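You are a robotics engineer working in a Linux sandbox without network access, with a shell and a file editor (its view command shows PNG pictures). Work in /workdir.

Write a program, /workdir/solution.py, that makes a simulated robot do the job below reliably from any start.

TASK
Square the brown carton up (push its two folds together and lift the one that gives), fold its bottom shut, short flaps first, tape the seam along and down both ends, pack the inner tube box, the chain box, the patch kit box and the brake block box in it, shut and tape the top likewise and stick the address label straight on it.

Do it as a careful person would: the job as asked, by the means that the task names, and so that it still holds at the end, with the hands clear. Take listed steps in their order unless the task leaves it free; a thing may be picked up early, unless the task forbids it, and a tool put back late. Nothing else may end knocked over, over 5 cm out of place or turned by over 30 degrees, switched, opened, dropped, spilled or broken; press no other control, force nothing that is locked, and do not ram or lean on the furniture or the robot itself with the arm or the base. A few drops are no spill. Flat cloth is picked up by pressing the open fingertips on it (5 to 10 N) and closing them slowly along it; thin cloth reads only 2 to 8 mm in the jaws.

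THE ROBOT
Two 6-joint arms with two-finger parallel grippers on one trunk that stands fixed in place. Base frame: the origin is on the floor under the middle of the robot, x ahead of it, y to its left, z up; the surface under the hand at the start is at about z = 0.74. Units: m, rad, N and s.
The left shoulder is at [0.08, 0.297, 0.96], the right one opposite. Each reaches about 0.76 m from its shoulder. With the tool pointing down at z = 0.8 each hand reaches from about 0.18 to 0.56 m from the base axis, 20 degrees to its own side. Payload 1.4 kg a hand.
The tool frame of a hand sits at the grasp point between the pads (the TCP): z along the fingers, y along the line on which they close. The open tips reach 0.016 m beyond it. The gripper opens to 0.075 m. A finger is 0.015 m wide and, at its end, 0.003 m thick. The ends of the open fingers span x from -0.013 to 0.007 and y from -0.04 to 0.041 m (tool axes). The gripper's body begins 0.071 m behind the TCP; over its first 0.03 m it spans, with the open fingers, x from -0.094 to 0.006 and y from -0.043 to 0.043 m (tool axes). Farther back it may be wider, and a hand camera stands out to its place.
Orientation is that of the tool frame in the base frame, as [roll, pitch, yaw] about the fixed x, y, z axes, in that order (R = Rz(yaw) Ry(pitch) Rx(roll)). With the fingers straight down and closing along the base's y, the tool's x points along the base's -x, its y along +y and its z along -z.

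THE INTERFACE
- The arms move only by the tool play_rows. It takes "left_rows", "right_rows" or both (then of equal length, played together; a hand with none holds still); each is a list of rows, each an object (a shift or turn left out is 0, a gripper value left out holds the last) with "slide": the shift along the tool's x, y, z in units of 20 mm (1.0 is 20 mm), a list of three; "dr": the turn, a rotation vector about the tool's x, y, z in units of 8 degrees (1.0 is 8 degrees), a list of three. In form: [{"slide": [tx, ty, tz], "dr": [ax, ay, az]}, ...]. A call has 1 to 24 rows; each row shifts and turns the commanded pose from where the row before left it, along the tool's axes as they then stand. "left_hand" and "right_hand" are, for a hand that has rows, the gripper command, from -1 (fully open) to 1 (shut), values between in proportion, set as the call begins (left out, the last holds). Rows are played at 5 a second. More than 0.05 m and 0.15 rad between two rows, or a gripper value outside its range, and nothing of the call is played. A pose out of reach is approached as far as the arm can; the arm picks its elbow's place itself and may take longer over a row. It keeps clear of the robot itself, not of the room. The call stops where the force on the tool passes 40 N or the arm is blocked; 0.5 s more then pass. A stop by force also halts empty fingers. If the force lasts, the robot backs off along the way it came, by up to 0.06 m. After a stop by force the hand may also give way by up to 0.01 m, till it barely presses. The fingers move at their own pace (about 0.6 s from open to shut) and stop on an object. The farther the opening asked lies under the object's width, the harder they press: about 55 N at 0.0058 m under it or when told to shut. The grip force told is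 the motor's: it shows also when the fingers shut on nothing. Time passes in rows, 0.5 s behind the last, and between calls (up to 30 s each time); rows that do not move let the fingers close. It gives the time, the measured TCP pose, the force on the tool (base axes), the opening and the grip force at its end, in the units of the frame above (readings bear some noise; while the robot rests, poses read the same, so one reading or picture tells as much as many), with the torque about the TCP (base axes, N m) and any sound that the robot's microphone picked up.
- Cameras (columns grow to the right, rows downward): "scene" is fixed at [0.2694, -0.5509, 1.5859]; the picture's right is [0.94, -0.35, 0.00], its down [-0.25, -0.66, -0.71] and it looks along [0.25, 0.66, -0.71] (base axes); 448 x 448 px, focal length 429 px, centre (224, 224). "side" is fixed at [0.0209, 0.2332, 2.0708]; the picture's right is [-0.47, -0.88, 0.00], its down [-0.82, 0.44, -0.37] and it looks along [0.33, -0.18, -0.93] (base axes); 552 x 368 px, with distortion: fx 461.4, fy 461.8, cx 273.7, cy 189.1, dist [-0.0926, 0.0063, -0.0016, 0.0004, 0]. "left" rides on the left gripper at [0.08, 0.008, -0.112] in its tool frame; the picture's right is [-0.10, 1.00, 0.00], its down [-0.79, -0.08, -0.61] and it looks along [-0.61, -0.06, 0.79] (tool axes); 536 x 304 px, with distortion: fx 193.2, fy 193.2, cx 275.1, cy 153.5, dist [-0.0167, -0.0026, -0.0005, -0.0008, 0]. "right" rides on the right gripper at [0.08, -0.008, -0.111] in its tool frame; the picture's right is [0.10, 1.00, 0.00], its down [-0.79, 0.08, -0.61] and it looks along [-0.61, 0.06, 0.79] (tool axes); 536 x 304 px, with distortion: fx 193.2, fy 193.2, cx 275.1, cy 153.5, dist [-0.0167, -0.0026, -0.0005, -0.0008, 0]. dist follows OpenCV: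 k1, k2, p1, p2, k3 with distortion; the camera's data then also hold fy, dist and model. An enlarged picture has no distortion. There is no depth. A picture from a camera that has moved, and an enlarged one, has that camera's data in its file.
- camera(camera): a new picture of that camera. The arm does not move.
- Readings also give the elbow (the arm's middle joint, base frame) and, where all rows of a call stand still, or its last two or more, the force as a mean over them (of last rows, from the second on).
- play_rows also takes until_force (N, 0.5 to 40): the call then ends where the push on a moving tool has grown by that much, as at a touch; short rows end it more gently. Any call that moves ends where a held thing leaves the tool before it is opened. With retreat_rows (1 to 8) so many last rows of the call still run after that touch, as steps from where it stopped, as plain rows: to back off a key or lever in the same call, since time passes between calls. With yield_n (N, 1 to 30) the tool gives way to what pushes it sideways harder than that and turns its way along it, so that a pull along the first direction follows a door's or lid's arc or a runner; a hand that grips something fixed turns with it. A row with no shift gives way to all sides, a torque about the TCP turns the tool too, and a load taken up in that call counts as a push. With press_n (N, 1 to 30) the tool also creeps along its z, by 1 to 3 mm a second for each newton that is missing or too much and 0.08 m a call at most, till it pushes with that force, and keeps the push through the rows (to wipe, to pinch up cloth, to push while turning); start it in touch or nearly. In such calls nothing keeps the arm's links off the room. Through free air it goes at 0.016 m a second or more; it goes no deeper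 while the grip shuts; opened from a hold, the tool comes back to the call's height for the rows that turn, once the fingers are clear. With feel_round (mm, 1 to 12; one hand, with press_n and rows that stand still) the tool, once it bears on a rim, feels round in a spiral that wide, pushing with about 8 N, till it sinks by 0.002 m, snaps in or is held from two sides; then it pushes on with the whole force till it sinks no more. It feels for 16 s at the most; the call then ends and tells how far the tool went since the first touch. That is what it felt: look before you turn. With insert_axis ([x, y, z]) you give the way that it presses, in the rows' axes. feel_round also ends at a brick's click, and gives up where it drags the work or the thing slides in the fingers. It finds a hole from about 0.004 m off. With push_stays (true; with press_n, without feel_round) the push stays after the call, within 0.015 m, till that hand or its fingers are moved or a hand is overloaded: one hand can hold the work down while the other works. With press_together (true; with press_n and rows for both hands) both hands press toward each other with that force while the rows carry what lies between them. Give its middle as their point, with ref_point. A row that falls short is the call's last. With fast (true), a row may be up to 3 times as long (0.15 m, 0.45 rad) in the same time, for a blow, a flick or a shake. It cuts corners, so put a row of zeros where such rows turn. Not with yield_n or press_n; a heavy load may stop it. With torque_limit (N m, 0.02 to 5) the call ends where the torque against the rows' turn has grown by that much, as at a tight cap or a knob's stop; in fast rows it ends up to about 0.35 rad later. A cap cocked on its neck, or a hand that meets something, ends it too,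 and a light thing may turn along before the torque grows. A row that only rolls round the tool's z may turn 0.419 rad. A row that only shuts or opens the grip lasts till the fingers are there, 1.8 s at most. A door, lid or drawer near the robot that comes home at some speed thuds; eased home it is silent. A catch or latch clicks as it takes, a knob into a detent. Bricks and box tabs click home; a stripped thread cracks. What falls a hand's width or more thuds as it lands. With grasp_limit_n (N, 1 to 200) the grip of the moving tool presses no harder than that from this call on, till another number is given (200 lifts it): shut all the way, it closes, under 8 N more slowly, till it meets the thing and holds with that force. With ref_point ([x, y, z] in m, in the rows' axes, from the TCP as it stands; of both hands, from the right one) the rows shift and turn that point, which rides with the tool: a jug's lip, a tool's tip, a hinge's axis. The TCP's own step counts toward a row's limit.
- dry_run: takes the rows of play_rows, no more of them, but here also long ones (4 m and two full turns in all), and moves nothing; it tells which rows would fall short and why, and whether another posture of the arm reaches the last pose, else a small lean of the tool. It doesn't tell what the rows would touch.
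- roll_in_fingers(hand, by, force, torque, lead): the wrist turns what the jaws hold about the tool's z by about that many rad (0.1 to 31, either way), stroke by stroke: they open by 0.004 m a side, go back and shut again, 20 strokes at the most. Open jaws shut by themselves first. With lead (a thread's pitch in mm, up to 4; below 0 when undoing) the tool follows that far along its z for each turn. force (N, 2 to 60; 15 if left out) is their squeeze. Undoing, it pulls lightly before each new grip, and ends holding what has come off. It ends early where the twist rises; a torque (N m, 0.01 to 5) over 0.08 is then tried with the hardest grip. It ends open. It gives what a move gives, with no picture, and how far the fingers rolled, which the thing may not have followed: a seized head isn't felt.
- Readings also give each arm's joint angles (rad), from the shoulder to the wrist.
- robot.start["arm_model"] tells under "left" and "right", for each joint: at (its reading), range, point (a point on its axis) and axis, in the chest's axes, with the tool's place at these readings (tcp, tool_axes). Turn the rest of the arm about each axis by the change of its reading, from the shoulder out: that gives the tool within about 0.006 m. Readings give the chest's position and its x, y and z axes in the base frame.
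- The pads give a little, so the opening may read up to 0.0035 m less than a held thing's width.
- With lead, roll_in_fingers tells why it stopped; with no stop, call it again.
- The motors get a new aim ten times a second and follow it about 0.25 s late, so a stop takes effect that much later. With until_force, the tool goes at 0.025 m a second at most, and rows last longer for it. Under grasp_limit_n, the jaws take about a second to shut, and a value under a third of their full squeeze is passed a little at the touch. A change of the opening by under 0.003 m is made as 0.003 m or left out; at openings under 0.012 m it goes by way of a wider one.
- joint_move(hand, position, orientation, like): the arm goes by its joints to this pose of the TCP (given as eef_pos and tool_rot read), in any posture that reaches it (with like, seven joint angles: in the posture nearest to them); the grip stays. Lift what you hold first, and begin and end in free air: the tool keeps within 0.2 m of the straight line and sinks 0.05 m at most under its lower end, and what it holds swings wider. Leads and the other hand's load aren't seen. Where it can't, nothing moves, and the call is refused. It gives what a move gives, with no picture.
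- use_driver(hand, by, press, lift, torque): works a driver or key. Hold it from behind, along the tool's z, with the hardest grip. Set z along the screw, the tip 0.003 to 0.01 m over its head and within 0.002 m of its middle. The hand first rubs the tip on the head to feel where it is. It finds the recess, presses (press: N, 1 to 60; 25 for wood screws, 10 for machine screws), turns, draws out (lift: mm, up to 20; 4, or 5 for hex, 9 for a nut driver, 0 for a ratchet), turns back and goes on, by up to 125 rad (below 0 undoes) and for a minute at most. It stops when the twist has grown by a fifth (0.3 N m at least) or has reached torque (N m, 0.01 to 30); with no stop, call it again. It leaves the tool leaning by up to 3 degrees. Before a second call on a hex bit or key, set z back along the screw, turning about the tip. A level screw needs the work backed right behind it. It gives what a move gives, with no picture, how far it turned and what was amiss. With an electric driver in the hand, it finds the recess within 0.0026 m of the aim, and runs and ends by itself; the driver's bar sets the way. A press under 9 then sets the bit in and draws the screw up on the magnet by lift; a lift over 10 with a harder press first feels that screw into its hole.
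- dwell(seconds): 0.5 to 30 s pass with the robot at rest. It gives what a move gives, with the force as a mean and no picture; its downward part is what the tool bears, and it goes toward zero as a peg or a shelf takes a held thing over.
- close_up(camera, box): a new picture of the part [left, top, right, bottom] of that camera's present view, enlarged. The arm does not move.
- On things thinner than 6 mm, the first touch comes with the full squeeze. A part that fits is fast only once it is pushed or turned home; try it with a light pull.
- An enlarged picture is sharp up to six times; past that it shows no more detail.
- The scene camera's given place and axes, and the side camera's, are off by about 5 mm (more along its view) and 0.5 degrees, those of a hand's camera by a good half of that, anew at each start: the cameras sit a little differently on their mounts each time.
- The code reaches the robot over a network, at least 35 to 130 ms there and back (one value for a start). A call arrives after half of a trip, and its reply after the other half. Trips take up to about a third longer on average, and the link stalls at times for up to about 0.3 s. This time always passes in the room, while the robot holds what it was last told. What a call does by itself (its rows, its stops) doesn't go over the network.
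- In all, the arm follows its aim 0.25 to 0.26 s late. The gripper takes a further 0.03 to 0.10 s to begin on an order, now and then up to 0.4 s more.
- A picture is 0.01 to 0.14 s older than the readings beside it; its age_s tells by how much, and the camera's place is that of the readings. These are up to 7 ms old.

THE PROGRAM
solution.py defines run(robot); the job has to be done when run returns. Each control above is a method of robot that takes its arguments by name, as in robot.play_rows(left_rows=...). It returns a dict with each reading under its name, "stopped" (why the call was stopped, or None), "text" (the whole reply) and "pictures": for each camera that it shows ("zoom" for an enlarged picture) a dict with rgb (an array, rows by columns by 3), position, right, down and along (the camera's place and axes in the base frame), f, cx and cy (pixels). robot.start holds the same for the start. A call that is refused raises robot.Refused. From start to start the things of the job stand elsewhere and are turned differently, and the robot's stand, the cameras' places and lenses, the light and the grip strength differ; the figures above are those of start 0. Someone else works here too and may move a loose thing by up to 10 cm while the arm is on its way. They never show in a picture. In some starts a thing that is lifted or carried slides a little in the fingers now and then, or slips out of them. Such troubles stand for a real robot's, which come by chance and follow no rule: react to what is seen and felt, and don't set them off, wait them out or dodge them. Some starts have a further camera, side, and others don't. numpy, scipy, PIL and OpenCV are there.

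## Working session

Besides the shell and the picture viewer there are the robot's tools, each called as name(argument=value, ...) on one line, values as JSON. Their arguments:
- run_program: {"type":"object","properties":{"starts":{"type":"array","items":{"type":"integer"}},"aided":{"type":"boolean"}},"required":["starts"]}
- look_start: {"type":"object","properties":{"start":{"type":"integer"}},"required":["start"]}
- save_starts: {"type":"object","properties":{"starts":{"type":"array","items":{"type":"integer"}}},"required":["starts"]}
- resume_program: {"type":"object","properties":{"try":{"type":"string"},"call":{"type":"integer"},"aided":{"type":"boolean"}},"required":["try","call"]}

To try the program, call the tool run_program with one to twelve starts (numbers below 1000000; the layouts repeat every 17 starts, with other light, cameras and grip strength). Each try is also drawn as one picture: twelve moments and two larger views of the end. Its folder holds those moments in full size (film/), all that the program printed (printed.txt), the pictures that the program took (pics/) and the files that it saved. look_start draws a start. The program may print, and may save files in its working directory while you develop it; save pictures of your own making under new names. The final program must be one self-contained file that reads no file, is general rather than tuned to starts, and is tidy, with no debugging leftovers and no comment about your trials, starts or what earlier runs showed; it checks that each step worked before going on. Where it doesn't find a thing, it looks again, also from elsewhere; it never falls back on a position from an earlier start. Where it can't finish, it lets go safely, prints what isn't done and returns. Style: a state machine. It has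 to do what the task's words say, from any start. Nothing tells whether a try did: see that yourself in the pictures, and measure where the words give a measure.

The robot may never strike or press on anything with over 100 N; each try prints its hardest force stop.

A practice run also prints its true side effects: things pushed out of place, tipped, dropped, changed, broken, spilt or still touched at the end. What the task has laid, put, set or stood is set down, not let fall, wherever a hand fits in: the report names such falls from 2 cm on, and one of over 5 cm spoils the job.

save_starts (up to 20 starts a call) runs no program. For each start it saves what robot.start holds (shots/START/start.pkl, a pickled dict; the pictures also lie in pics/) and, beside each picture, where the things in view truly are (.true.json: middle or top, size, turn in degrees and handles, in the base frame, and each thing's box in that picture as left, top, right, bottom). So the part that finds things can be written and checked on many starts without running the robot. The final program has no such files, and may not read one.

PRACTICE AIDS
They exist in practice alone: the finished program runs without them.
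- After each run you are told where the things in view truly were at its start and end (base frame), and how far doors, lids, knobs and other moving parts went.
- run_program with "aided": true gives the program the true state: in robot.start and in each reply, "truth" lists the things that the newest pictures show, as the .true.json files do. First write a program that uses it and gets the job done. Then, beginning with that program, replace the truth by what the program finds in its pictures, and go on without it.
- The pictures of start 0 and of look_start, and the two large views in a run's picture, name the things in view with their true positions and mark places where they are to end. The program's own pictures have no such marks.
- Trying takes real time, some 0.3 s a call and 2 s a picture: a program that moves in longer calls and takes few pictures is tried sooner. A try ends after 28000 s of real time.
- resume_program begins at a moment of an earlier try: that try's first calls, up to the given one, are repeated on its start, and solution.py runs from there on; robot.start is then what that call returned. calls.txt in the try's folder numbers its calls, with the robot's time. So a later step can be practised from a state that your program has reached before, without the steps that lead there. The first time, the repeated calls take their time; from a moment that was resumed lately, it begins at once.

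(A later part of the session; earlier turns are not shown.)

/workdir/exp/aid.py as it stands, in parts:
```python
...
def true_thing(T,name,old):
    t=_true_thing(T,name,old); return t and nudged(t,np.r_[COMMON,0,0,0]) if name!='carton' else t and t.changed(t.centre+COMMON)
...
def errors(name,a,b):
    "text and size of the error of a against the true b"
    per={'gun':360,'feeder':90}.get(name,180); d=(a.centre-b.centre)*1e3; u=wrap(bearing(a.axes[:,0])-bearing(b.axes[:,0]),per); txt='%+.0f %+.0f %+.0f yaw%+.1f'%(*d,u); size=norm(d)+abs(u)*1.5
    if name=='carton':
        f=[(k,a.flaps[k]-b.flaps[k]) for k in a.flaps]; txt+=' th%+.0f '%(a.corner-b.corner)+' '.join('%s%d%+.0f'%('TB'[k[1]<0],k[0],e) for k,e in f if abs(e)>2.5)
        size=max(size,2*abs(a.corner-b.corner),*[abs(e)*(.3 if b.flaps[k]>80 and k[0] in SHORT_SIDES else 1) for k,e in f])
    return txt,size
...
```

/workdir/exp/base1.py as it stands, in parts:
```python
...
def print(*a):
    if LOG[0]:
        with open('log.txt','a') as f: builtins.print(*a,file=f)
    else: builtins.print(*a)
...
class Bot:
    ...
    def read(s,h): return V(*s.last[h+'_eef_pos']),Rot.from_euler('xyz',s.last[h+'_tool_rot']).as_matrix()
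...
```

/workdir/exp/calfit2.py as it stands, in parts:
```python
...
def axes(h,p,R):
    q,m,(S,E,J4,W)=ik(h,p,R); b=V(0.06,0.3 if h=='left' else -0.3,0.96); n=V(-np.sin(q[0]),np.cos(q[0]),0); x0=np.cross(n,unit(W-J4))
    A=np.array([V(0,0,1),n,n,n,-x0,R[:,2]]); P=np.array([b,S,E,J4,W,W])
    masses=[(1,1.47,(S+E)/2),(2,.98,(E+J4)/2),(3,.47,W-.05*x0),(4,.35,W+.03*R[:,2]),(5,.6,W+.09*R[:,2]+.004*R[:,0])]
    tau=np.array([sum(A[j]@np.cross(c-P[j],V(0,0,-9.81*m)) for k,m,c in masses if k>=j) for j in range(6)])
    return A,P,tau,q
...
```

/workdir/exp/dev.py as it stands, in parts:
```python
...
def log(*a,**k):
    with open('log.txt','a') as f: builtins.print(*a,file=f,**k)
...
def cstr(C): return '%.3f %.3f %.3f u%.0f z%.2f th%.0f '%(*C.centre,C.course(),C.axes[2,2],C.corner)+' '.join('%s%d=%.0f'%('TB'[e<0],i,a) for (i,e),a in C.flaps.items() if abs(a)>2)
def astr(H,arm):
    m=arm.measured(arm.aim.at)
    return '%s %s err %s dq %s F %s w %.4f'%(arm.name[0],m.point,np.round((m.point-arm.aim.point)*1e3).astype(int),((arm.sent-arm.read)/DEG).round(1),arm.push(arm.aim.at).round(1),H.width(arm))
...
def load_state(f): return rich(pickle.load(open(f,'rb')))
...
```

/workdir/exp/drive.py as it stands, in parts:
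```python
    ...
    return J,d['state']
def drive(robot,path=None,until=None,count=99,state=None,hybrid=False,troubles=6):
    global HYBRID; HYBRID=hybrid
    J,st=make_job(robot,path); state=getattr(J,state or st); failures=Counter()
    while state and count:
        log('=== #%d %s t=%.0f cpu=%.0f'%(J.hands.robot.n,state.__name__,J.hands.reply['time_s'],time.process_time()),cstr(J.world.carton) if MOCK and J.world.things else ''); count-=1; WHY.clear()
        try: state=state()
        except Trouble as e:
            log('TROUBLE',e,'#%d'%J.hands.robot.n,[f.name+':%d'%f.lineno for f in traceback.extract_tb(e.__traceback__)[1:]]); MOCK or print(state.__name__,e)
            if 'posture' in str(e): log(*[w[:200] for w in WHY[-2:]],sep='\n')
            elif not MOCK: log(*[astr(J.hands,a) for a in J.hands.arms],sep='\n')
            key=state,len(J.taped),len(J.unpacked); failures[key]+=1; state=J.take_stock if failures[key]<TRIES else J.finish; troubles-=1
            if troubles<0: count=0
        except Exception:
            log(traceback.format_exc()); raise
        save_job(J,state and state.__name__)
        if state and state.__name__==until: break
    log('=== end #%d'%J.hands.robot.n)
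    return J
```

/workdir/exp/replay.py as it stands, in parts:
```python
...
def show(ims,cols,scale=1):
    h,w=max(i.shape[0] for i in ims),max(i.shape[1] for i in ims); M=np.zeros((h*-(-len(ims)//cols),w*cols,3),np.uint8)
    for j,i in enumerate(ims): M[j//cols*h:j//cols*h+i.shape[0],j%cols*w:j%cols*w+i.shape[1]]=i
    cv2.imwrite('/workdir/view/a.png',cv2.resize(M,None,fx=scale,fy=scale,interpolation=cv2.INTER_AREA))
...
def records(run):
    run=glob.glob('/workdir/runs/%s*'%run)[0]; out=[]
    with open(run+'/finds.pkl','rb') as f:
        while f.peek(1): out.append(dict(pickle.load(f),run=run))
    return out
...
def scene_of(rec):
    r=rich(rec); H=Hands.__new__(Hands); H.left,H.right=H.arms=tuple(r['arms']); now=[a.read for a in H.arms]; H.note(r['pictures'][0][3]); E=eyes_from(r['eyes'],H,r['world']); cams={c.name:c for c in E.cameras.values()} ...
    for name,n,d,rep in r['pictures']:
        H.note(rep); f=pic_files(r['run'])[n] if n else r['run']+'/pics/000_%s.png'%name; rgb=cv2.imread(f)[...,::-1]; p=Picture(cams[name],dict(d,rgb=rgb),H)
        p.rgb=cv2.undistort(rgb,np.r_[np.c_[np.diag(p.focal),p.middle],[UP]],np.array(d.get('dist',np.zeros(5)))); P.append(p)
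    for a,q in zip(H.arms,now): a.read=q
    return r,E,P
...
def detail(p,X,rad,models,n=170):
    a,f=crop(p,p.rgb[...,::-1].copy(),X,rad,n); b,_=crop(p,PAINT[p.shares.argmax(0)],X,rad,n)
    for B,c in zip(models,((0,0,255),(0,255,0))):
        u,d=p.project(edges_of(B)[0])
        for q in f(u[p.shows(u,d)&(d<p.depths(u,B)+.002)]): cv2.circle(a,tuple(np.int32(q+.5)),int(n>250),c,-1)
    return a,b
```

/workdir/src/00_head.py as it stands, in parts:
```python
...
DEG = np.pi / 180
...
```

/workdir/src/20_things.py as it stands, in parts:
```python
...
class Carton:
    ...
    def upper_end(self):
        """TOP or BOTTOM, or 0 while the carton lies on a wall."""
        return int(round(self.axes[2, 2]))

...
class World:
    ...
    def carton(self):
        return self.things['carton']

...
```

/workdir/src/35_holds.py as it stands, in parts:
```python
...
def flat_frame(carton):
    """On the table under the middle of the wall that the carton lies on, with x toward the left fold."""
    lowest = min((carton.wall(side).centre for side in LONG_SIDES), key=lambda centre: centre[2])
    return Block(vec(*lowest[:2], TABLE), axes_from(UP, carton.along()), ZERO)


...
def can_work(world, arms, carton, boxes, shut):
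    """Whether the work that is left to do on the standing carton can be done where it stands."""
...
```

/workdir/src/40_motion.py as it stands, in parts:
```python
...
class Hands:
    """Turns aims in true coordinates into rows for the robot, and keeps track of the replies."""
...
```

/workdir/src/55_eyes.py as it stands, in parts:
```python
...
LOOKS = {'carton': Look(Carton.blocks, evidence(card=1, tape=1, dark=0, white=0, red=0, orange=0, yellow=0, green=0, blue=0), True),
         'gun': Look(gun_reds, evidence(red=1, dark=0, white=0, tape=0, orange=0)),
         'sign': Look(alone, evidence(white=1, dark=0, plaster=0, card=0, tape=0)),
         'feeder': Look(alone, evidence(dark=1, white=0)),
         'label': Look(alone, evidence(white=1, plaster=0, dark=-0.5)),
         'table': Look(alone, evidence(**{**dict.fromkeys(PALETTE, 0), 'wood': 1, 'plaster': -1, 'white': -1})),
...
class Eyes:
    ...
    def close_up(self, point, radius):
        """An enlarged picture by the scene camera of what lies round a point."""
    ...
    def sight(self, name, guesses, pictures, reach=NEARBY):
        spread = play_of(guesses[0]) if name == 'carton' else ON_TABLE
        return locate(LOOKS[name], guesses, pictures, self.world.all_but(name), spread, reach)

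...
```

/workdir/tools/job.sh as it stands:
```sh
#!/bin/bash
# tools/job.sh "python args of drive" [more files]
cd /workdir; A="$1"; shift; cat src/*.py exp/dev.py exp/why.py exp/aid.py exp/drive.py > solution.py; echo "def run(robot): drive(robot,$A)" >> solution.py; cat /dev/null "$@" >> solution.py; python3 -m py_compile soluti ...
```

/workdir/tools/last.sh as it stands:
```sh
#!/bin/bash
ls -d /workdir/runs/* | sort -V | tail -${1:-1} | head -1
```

View /workdir/runs/092_start3/film.png

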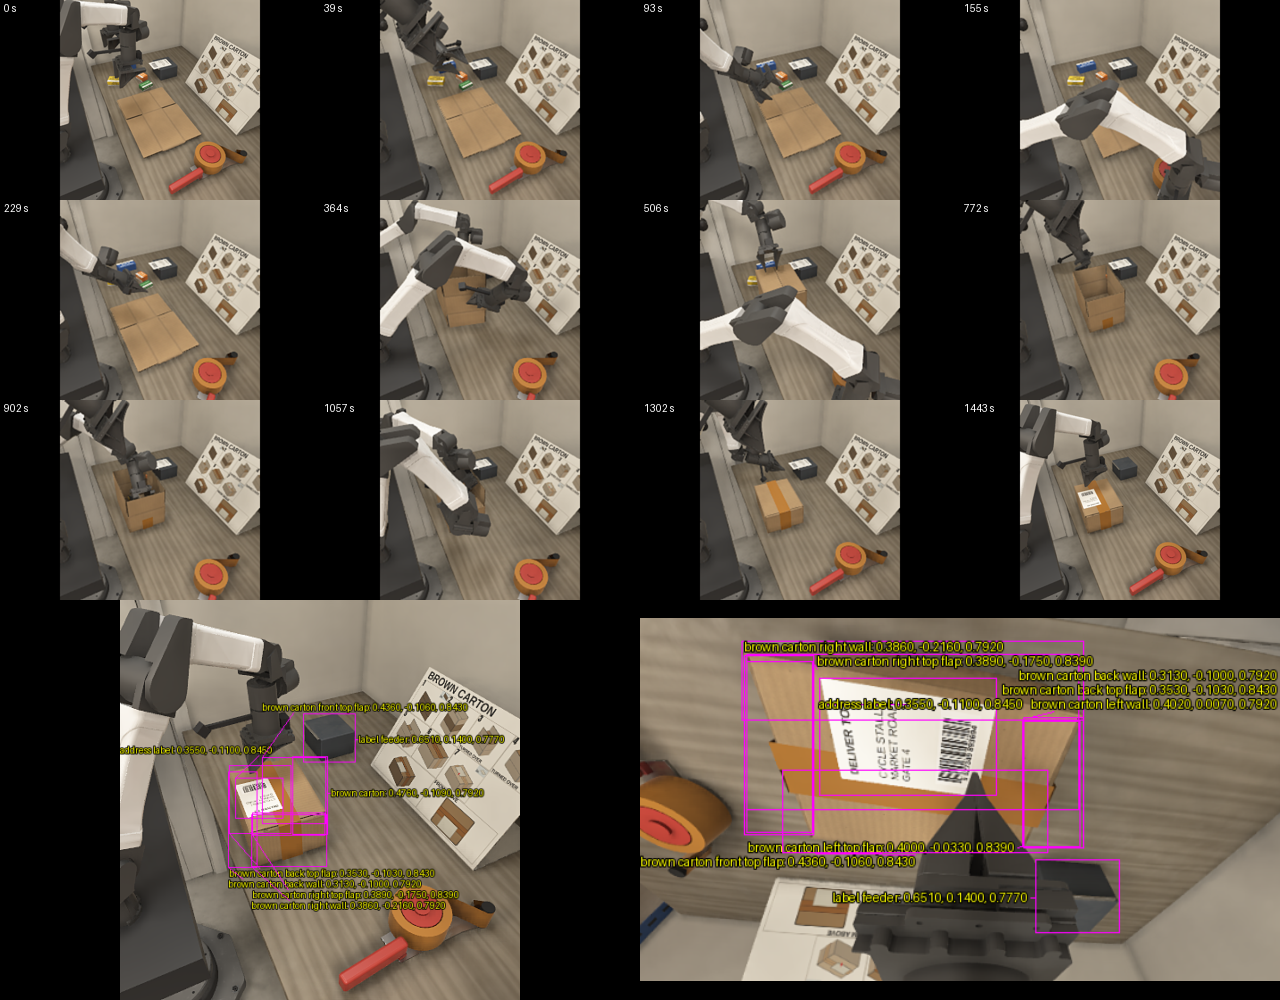

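```bash
cd /workdir; sed -n 150,162p runs/092_start3/calls.txt | cut -c1-200; ls runs/092_start3 | head -40; du -sh runs
```

```text
150 313.8 s close_up
151 313.9 s camera
152 314.0 s camera
153 316.0 s play_rows
154 321.5 s play_rows
155 324.9 s play_rows
156 328.7 s play_rows
157 334.1 s play_rows
158 336.9 s play_rows
159 337.0 s close_up
160 337.1 s camera
161 337.1 s camera
162 345.2 s play_rows
calls.txt
film
film.png
finds.pkl
log.txt
pics
printed.txt
solution.py
state107.pkl
state144.pkl
state161.pkl
state175.pkl
state189.pkl
state214.pkl
state260.pkl
state319.pkl
state329.pkl
state361.pkl
state394.pkl
state424.pkl
state459.pkl
state486.pkl
state49.pkl
state515.pkl
state542.pkl
state577.pkl
state603.pkl
state654.pkl
state71.pkl
state715.pkl
state724.pkl
state752.pkl
state770.pkl
state786.pkl
state812.pkl
state830.pkl
state85.pkl
state854.pkl
822M	runs
```

```bash
cd /workdir
python3 - <<'EOF'
s=open('/workdir/exp/drive.py').read()
s=s.replace("hybrid=False,troubles=6):","hybrid=False,troubles=6,trace=False):").replace("    while state and count:","    if trace: trace_moves(J,trace)\n    while state and count:")
s+='''
def trace_moves(J,name):
    move=Hands.move
    def _move(H,paths,step=.025,grip=None,rest=0,**o):
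        if sys._getframe(1).f_code.co_name in('travel','settle','grip') or not paths: return move(H,paths,step,grip,rest,**o)
        paths={a:p if isinstance(p,list) else [p] for a,p in paths.items()}
        for i in range(max(map(len,paths.values()))):
            move(H,{a:p[min(i,len(p)-1)] for a,p in paths.items()},step,grip,rest,**o); J.eyes.close_up(J.world.carton.centre,.25); c=true_thing(H.robot.now,'carton',J.world.carton)
            log(' >%d'%H.robot.n,cstr(c),'tilt %.1f'%(c.axes[2,0]/DEG),'' if c.upper_end() else flat_frame(c).centre[:2],*['\\n        '+astr(H,a) for a in paths if a.aim.force.any()])
    Hands.move=_move
'''
open('/workdir/exp/drive.py','w').write(s)
EOF
tools/job.sh "'/workdir/runs/092_start3/state144.pkl',hybrid=True,count=1,trace=True"
```

```text
(no output)
```

resume_program(try="092_start3", call=144, aided=true)

```text
start 3: the program ran to its end; ended at 347 s after 50 calls; force stops 0; side effects: none; picture: runs/093_start3/film.png
truly, at the start (base frame, m): brown carton middle [0.45, -0.09, 0.742], turned -90.0 degrees; inner tube box middle [0.461, 0.283, 0.761], turned -176.0 degrees; brown carton inside top [0.405, -0.09, 0.823], turned -90.0 degrees; chain box middle [0.363, 0.169, 0.755], turned -29.0 degrees; patch kit box middle [0.5, 0.062, 0.752], turned 15.0 degrees; brake block box middle [0.51, 0.15, 0.755], turned -72.0 degrees; address label middle [0.625, 0.14, 0.815], turned -90.0 degrees; brown carton left bottom flap middle [0.363, -0.06, 0.748], turned to 0.0 degrees (shut 90.0, open 0.0); brown carton front bottom flap middle [0.359, -0.09, 0.742], turned to 0.0 degrees (shut 90.0, open 0.0); brown carton left wall middle [0.45, -0.06, 0.748], turned to 2.0 degrees (shut 90.0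, open 0.0); brown carton back bottom flap middle [0.359, -0.25, 0.751], turned to 0.0 degrees (shut 90.0, open 0.0); brown carton right bottom flap middle [0.363, -0.28, 0.745], turned to -0.0 degrees (shut 90.0, open 0.0); brown carton back wall middle [0.45, -0.25, 0.751], turned to 178.0 degrees (shut 90.0, open 0.0); brown carton right wall middle [0.45, -0.28, 0.745], turned to 2.0 degrees (shut 90.0, open 0.0); brown carton left top flap middle [0.537, -0.06, 0.748], turned to 0.0 degrees (shut 90.0, open 0.0); brown carton front top flap middle [0.541, -0.09, 0.742], turned to 0.0 degrees (shut 90.0, open 0.0)
truly, at the end (base frame, m): brown carton middle [0.396, -0.137, 0.742], turned -88.0 degrees; inner tube box middle [0.461, 0.283, 0.761], turned -176.0 degrees; chain box middle [0.363, 0.169, 0.755], turned -29.0 degrees; patch kit box middle [0.5, 0.062, 0.752], turned 15.0 degrees; brake block box middle [0.51, 0.15, 0.755], turned -72.0 degrees; address label middle [0.625, 0.14, 0.815], turned -90.0 degrees; brown carton back wall middle [0.397, -0.161, 0.904], turned to 98.7 degrees (shut 90.0, open 0.0); brown carton right wall middle [0.401, -0.261, 0.823], turned to 81.3 degrees (shut 90.0, open 0.0); brown carton back bottom flap middle [0.306, -0.165, 0.904], turned to 0.0 degrees (shut 90.0, open 0.0); brown carton right bottom flap middle [0.314, -0.264, 0.822], turned to 0.1 degrees (shut 90.0, open 0.0); brown carton back top flap middle [0.489, -0.158, 0.904], turned to 0.0 degrees (shut 90.0, open 0.0); brown carton right top flap middle [0.489, -0.258, 0.822], turned to -0.0 degrees (shut 90.0, open 0.0); brown carton left wall middle [0.392, -0.037, 0.823], turned to 81.3 degrees (shut 90.0, open 0.0); brown carton left bottom flap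 middle [0.305, -0.041, 0.823], turned to 0.0 degrees (shut 90.0, open 0.0); brown carton left top flap middle [0.48, -0.034, 0.823], turned to 0.0 degrees (shut 90.0, open 0.0); brown carton front bottom flap middle [0.305, -0.141, 0.742], turned to 0.2 degrees (shut 90.0, open 0.0)
truly, parts that move: brown carton left bottom flap turns from 90 (shut) to 0 (open) degrees: 0 at the start, 0 to 0 on the way, 0 at the end; brown carton front bottom flap turns from 90 (shut) to 0 (open) degrees: 0 at the start, 0 to 0.2 on the way, 0.2 at the end; brown carton left wall turns from 90 (shut) to 0 (open) degrees: 2 at the start, 2 to 135 on the way, 81.3 at the end; brown carton back bottom flap turns from 90 (shut) to 0 (open) degrees: 0 at the start, 0 to 0 on the way, 0 at the end; brown carton right bottom flap turns from 90 (shut) to 0 (open) degrees: -0 at the start, -0 to 0.1 on the way, 0.1 at the end; brown carton back wall turns from 90 (shut) to 0 (open) degrees: 178 at the start, 45 to 178 on the way, 98.7 at the end; brown carton right wall turns from 90 (shut) to 0 (open) degrees: 2 at the start, 2 to 135 on the way, 81.3 at the end; brown carton left top flap turns from 90 (shut) to 0 (open) degrees: 0 at the start, 0 to 0 on the way, 0 at the end
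```

```bash
cd /workdir; cut -c1-170 $(tools/last.sh)/log.txt
```

```text
=== #144 square_up t=308 cpu=1 
#150 square_up carton 0.391 -0.198 0.783 u92 z-0.00 th29  | off 1 slr 6.63/0.02 1s +1 -1 -0 yaw-0.3 th-0  
 >153 0.391 -0.198 0.783 u92 z-0.00 th29  tilt 0.2 [ 0.389 -0.128]
 >155 0.391 -0.198 0.783 u92 z-0.00 th29  tilt 0.1 [ 0.389 -0.129]
 >157 0.391 -0.193 0.794 u92 z-0.00 th39  tilt -0.0 [ 0.389 -0.131] 
        l [ 0.359 -0.024  0.749] err [ 2 -3  2] dq [-0.1  0.1 -0.2 -0.8 -0.8 -0.4] F [-0.2 -2.1 -0. ] w 0.0000
 >159 0.391 -0.185 0.803 u92 z0.00 th48  tilt -0.1 [ 0.389 -0.132] 
        l [ 0.36  -0.024  0.75 ] err [ 2 -4  3] dq [-0.1  0.1 -0.2 -0.7 -0.8 -0.4] F [-0.2 -1.7  0.2] w 0.0000
 >161 0.390 -0.175 0.811 u92 z-0.00 th57  tilt 0.0 [ 0.389 -0.132] 
        l [ 0.36  -0.024  0.75 ] err [ 2 -4  3] dq [-0.1  0.1 -0.2 -0.8 -0.8 -0.4] F [-0.1 -1.5  0.3] w 0.0000
 >163 0.390 -0.165 0.817 u92 z-0.00 th66  tilt 0.1 [ 0.389 -0.133] 
        l [ 0.359 -0.024  0.75 ] err [ 2 -4  3] dq [-0.1  0.2 -0.3 -0.5 -0.7 -0.3] F [-0.2 -1.6  0. ] w 0.0000
 >165 0.389 -0.154 0.822 u92 z-0.00 th75  tilt -0.0 [ 0.389 -0.134] 
        l [ 0.359 -0.024  0.75 ] err [ 2 -4  3] dq [-0.1  0.2 -0.3 -0.5 -0.7 -0.3] F [-0.2 -1.6  0. ] w 0.0000
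 >167 0.390 -0.142 0.824 u92 z-0.00 th84  tilt -0.1 [ 0.39  -0.134] 
        l [ 0.359 -0.024  0.75 ] err [ 2 -4  3] dq [-0.1  0.2 -0.3 -0.5 -0.7 -0.3] F [-0.2 -1.6  0. ] w 0.0000
 >169 0.390 -0.127 0.823 u92 z-0.00 th95  tilt 0.0 [ 0.39  -0.135] 
        l [ 0.359 -0.024  0.749] err [ 2 -3  2] dq [-0.2  0.1 -0.2 -0.9 -0.7 -0.3] F [-0.2 -2.4 -0.2] w 0.0000 
        r [ 0.393 -0.233  0.888] err [ 1 -2 -2] dq [ 0.2  0.2  0.3 -1.6 -1.4  0.2] F [ 0.   0.6 -5.5] w 0.0406
 >171 0.389 -0.110 0.820 u92 z-0.00 th108  tilt 0.1 [ 0.39  -0.135] 
        r [ 0.391 -0.203  0.88 ] err [ 0  0 -4] dq [ 0.   0.4  0.4 -1.6 -2.1 -0.1] F [ 0.2 -0.2 -5.7] w 0.0403
 >173 0.389 -0.110 0.820 u92 z-0.00 th108  tilt -0.0 [ 0.39  -0.135]
 >175 0.389 -0.110 0.820 u92 z0.00 th108  tilt -0.1 [ 0.39  -0.135]
 >177 0.388 -0.098 0.814 u92 z-0.00 th118  tilt 0.1 [ 0.39  -0.135] 
        r [ 0.391 -0.182  0.871] err [-1 -2 -3] dq [ 0.1  0.2  0.7 -2.  -1.9  0.1] F [ 0.2  0.6 -6.8] w 0.0403
 >179 0.388 -0.085 0.807 u92 z-0.00 th128  tilt -0.2 [ 0.39  -0.135] 
        r [ 0.39  -0.161  0.855] err [-1 -2 -4] dq [ 0.1  0.2  0.5 -1.5 -1.9  0.1] F [ 0.4  0.1 -5.2] w 0.0402
 >181 0.388 -0.078 0.800 u92 z0.00 th135  tilt -0.0 [ 0.39  -0.135] 
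        r [ 0.388 -0.147  0.84 ] err [-2 -5  1] dq [ 0.5  1.   0.7 -2.7 -2.   1. ] F [ -0.5   3.7 -14.1] w 0.0398
 >183 0.388 -0.085 0.807 u92 z-0.00 th127  tilt 0.1 [ 0.39  -0.134] 
        r [ 0.391 -0.161  0.858] err [ 0 -2 -1] dq [ 0.  -0.4  0.3  0.3  0.3 -0.6] F [-0.1 -0.1  1. ] w 0.0400
 >185 0.389 -0.098 0.815 u92 z-0.00 th116  tilt 0.1 [ 0.39  -0.134] 
        r [ 0.392 -0.186  0.874] err [ 1 -2 -2] dq [ 0.  -0.5  0.1  0.5  0.3 -0.6] F [-0.  -0.5  2.1] w 0.0400
 >187 0.389 -0.115 0.821 u92 z0.00 th103  tilt -0.1 [ 0.39  -0.134] 
        r [ 0.392 -0.215  0.886] err [ 0 -2  0] dq [ 0.2 -0.4  0.1  0.4  0.5 -0.4] F [-0.3  0.5  0.3] w 0.0400
 >189 0.390 -0.133 0.824 u92 z-0.00 th90  tilt -0.0 [ 0.39  -0.134]
 >191 0.390 -0.146 0.823 u92 z-0.00 th81  tilt 0.0 [ 0.39  -0.134]
#194 square_up carton 0.390 -0.146 0.823 u92 z-0.00 th81  | off 12 slr 8.33/0.07 1s +1 -2 +0 yaw+0.1 th-0 B3-3 
=== end #194
```

```bash
cd /workdir
cat > /tmp/t6.py <<'EOF'
exec(open('/workdir/exp/replay.py').read())
A=[];B=[]
for rec in records(sys.argv[1]):
    if rec['n'] not in eval(sys.argv[2]) or rec['kind']!='sight' or len(sys.argv)>5 and sys.argv[5] not in rec['name']: continue
    r,E,P=scene_of(rec); s=E.sight(r['name'],r['guesses'],P,*r['args']); t=true_thing(r['truth'],r['name'],r['guesses'][0]); L=LOOKS[r['name']]
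    print(r['n'],s[1:],t and errors(r['name'],s.thing,t))
    for p in P:
        a,b=detail(p,(t or s.thing).centre,float(sys.argv[3]),[L.parts(s.thing)],int(sys.argv[4])); A.append(a);B.append(b)
show(A+B,len(A))
EOF
OMP_NUM_THREADS=1 python3 /tmp/t6.py 092 "(323,329)" .17 260; cp /tmp/t6.py exp/see.py
```

```text
323 (np.float64(2.592772819335844), np.float64(0.02256966522196437)) ('-1 -8 -1 yaw-1.4 th+3 T0-10 B0+5 B1+6 T2+7 B2+6 B3+5', np.float64(9.915853428820867))
329 (np.float64(6.425827358300474), np.float64(0.04810307894795968)) ('+2 -1 -1 yaw+0.0 th+0 T0+6 B0+3 B2+4', np.float64(5.813563823224896))
```

View /workdir/view/a.png

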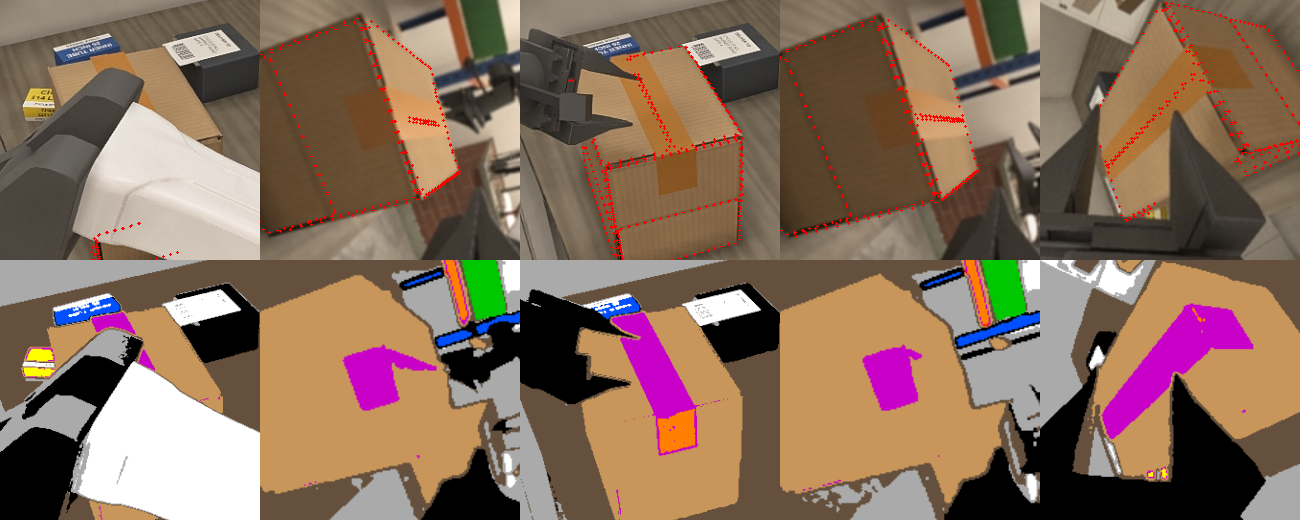

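```bash
cd /workdir; OMP_NUM_THREADS=1 python3 exp/see.py 092 "(724,812)" .15 260
```

```text
724 (np.float64(4.982610972757071), np.float64(0.096786634009659)) ('+0 -2 +0 yaw+0.5 th-0 T0+6 T1+12 T2+3 T3-10', np.float64(12.237065220593593))
812 (np.float64(0.0031733838514697993), np.float64(0.0)) ('+1 +1 -0 yaw-0.2', np.float64(1.9940421857954984))
```

View /workdir/view/a.png

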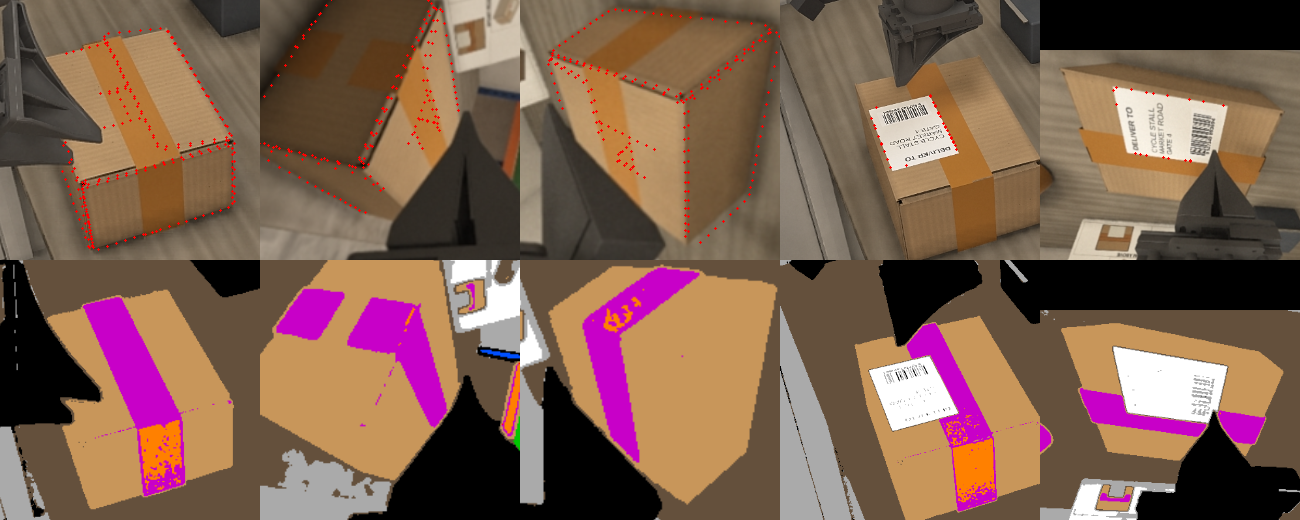

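```bash
cd /workdir; cat tools/ed.py; cat exp/why.py; cat tools/mock.py; cat > /tmp/t7.py <<'EOF'
exec(open('/workdir/exp/replay.py').read()); exec(open('/workdir/exp/why.py').read())
d=load_state(sys.argv[1]); W,H=d['W'],d['H']; print(cstr(W.carton)); print(can_work(W,H.arms,W.carton,[],False)); print(*[w[:200] for w in WHY[-6:]],sep='\n')
EOF
OMP_NUM_THREADS=1 python3 /tmp/t7.py runs/092_start3/state175.pkl
```

```text
def sub(f,a,b,n=1):
    import glob
    f=glob.glob('/workdir/src/%s*'%f)[0] if f.isdigit() else '/workdir/'+f
    s=open(f).read(); assert a in s,(f,a); assert n!=1 or s.count(a)==1,('many',a); open(f,'w').write(s.replace(a,b))
def between(f,a,b,new):
    import glob
    f=glob.glob('/workdir/src/%s*'%f)[0] if f.isdigit() else '/workdir/'+f
    s=open(f).read(); i=s.index(a); j=s.index(b,i+1) if b else len(s); open(f,'w').write(s[:i]+new+s[j:])


_choose=choose; _way_cost=way_cost; WHY=[]
def explain(arm,stages,aims,opening,cost):
    o=[]
    for i,(s,a) in enumerate(zip(stages,aims)):
        q=arm.solve(a); c=arm.command_for(a); sp=arm.spheres(q,opening)
        if joint_slack(c)<.03: o.append('%d:joints%s'%(i,(c/DEG).round().astype(int)))
        tl=arm.spheres(c,opening)[0]-arm.shift; O=s.others
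        for k,P,B,o2 in [(b.centre.round(2),sp[0],[b],None) for b in s.blocks]+[('trunk*',tl,TRUNK,None)]+([('arm',sp[0],[],(O.true,O.radii+.01)),('arm*',tl,[],(O.told,O.radii+.015))] if O else []):
            g=clearance(P[:,None],sp[1][:,None],B,o2)
            if g.min()<0: o.append('%d:%s sph%d/%d %.0fmm'%(i,k,g.argmin(),len(g),1e3*g.min()))
    WHY.append('%s %s %.0f of %d: %s'%(__import__('sys')._getframe(2).f_code.co_name,arm.name,cost,len(stages),'; '.join(o[:6])))
def choose(arm,stages,opening=None,rigid=False):
    aims,cost=_choose(arm,stages,opening,rigid)
    if cost>=UNFIT: explain(arm,stages,aims,opening,cost)
    return aims,cost
def way_cost(arm,aims,blocks,opening=None,others=None):
    cost=_way_cost(arm,aims,blocks,opening,others)
    if cost>=UNFIT and (len(WHY)<3 or MOCK): explain(arm,[Stage(a,blocks,0,others) for a in aims],aims,opening,cost)
    return cost
"runs solution.py against an ideal robot without physics: tools/mock.py state.pkl|start"
import sys,os,pickle,time; sys.path.insert(0,'/workdir')
import solution as S
from solution import *
import __main__
arg=sys.argv[1]
if arg.isdigit(): st=pickle.load(open('/workdir/shots/%s/start.pkl'%arg,'rb'))
else:
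    d=load_state(os.path.abspath(arg)); st=d['last'] if 'last' in d else d['H'].reply
os.chdir('/tmp'); open('log.txt','w')
class R:
    class Refused(Exception): pass
    def __init__(s):
        s.start=s.last=dict(st); s.rows=0; s.calls=0
        s.pose={h:(np.array(st[h+'_eef_pos']),Rotation.from_euler('xyz',st[h+'_tool_rot']).as_matrix()) for h in('left','right')}
        if not arg.isdigit():
            if 'sent' in d: s.pose=dict(d['sent'])
            else: s.pose={a.name:a.chain(a.sent)[:2] for a in d['H'].arms}
    def play_rows(s,**k):
        r=dict(s.last); r['stopped']=None; r['text']=''; s.calls+=1; s.rows+=max(len(k.get(h+'_rows',[])) for h in s.pose)
        for h in s.pose:
            p,A=s.pose[h]
            for w in k.get(h+'_rows',[]):
                assert norm(vec(*w['slide']))*.02<=.05 and norm(vec(*w['dr']))*8*DEG<=.15,w
                p=p+A@vec(*w['slide'])*.02; A=A@rotation(vec(*w['dr'])*8*DEG)
            s.pose[h]=p,A; r[h+'_eef_pos']=p; r[h+'_tool_rot']=Rotation.from_matrix(A).as_euler('xyz')
            if h+'_hand' in k: r[h+'_gripper_width']=(1-k[h+'_hand'])/2*.075
        s.last=r; return r
    def dwell(s,**k): return s.last
    camera=joint_move=dwell
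    def close_up(s,**k): return {**s.last,"pictures":{"zoom":st["pictures"]["scene"]}}
for n in('look','zoom','save'): setattr(Dev,n,lambda *a,**k:None)
S.log=print; S.MOCK=True
r=R(); t=time.time(); run(r); print('mock ok: %d calls %d rows ~%.0f s, cpu %.1f'%(r.calls,r.rows,r.rows*.2+r.calls*.7,time.time()-t))
0.395 -0.096 0.870 u87 z-1.00 th77 B0=-2 T1=3 T2=-2 B2=-3
False
taping_plan right 136 of 12: 4:joints[ 74  83  24 -25 -81 -92]; 5:joints[ 74  90  13 -20 -81 -94]; 5:[0.02 0.   0.88] sph57/58 -0mm; 5:trunk* sph55/58 -2mm; 6:joints[ 74  90  13 -20 -84 -95]; 6:[0.02 
taping_plan right 61 of 12: 5:joints[ 74  82  23 -21 -81 -87]; 6:joints[ 74  82  24 -20 -84 -89]
taping_plan right 145 of 12: 4:joints[ 74  89  13 -20 -83 -92]; 5:joints[ 74  90  13 -20 -83 -94]; 5:[0.02 0.   0.88] sph57/58 -0mm; 5:trunk* sph55/58 -2mm; 6:joints[ 74  90  13 -19 -87 -95]; 6:[0.02 
short_flap_plan right 55 of 12: 11:[ 0.39 -0.21  0.87] sph15/49 -2mm; 11:arm* sph8/49 -3mm
span_plan left 63 of 5: 4:[ 0.34 -0.08  0.95] sph19/49 -8mm
pinch_plan right 97 of 5: 0:[ 0.32 -0.07  0.96] sph4/49 -16mm; 2:[ 0.39 -0.21  0.87] sph7/49 -2mm; 2:[ 0.4  -0.17  0.92] sph7/49 -0mm; 2:arm sph2/49 -7mm; 2:arm* sph2/49 -14mm; 3:[ 0.39 -0.21  0.87] s
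```

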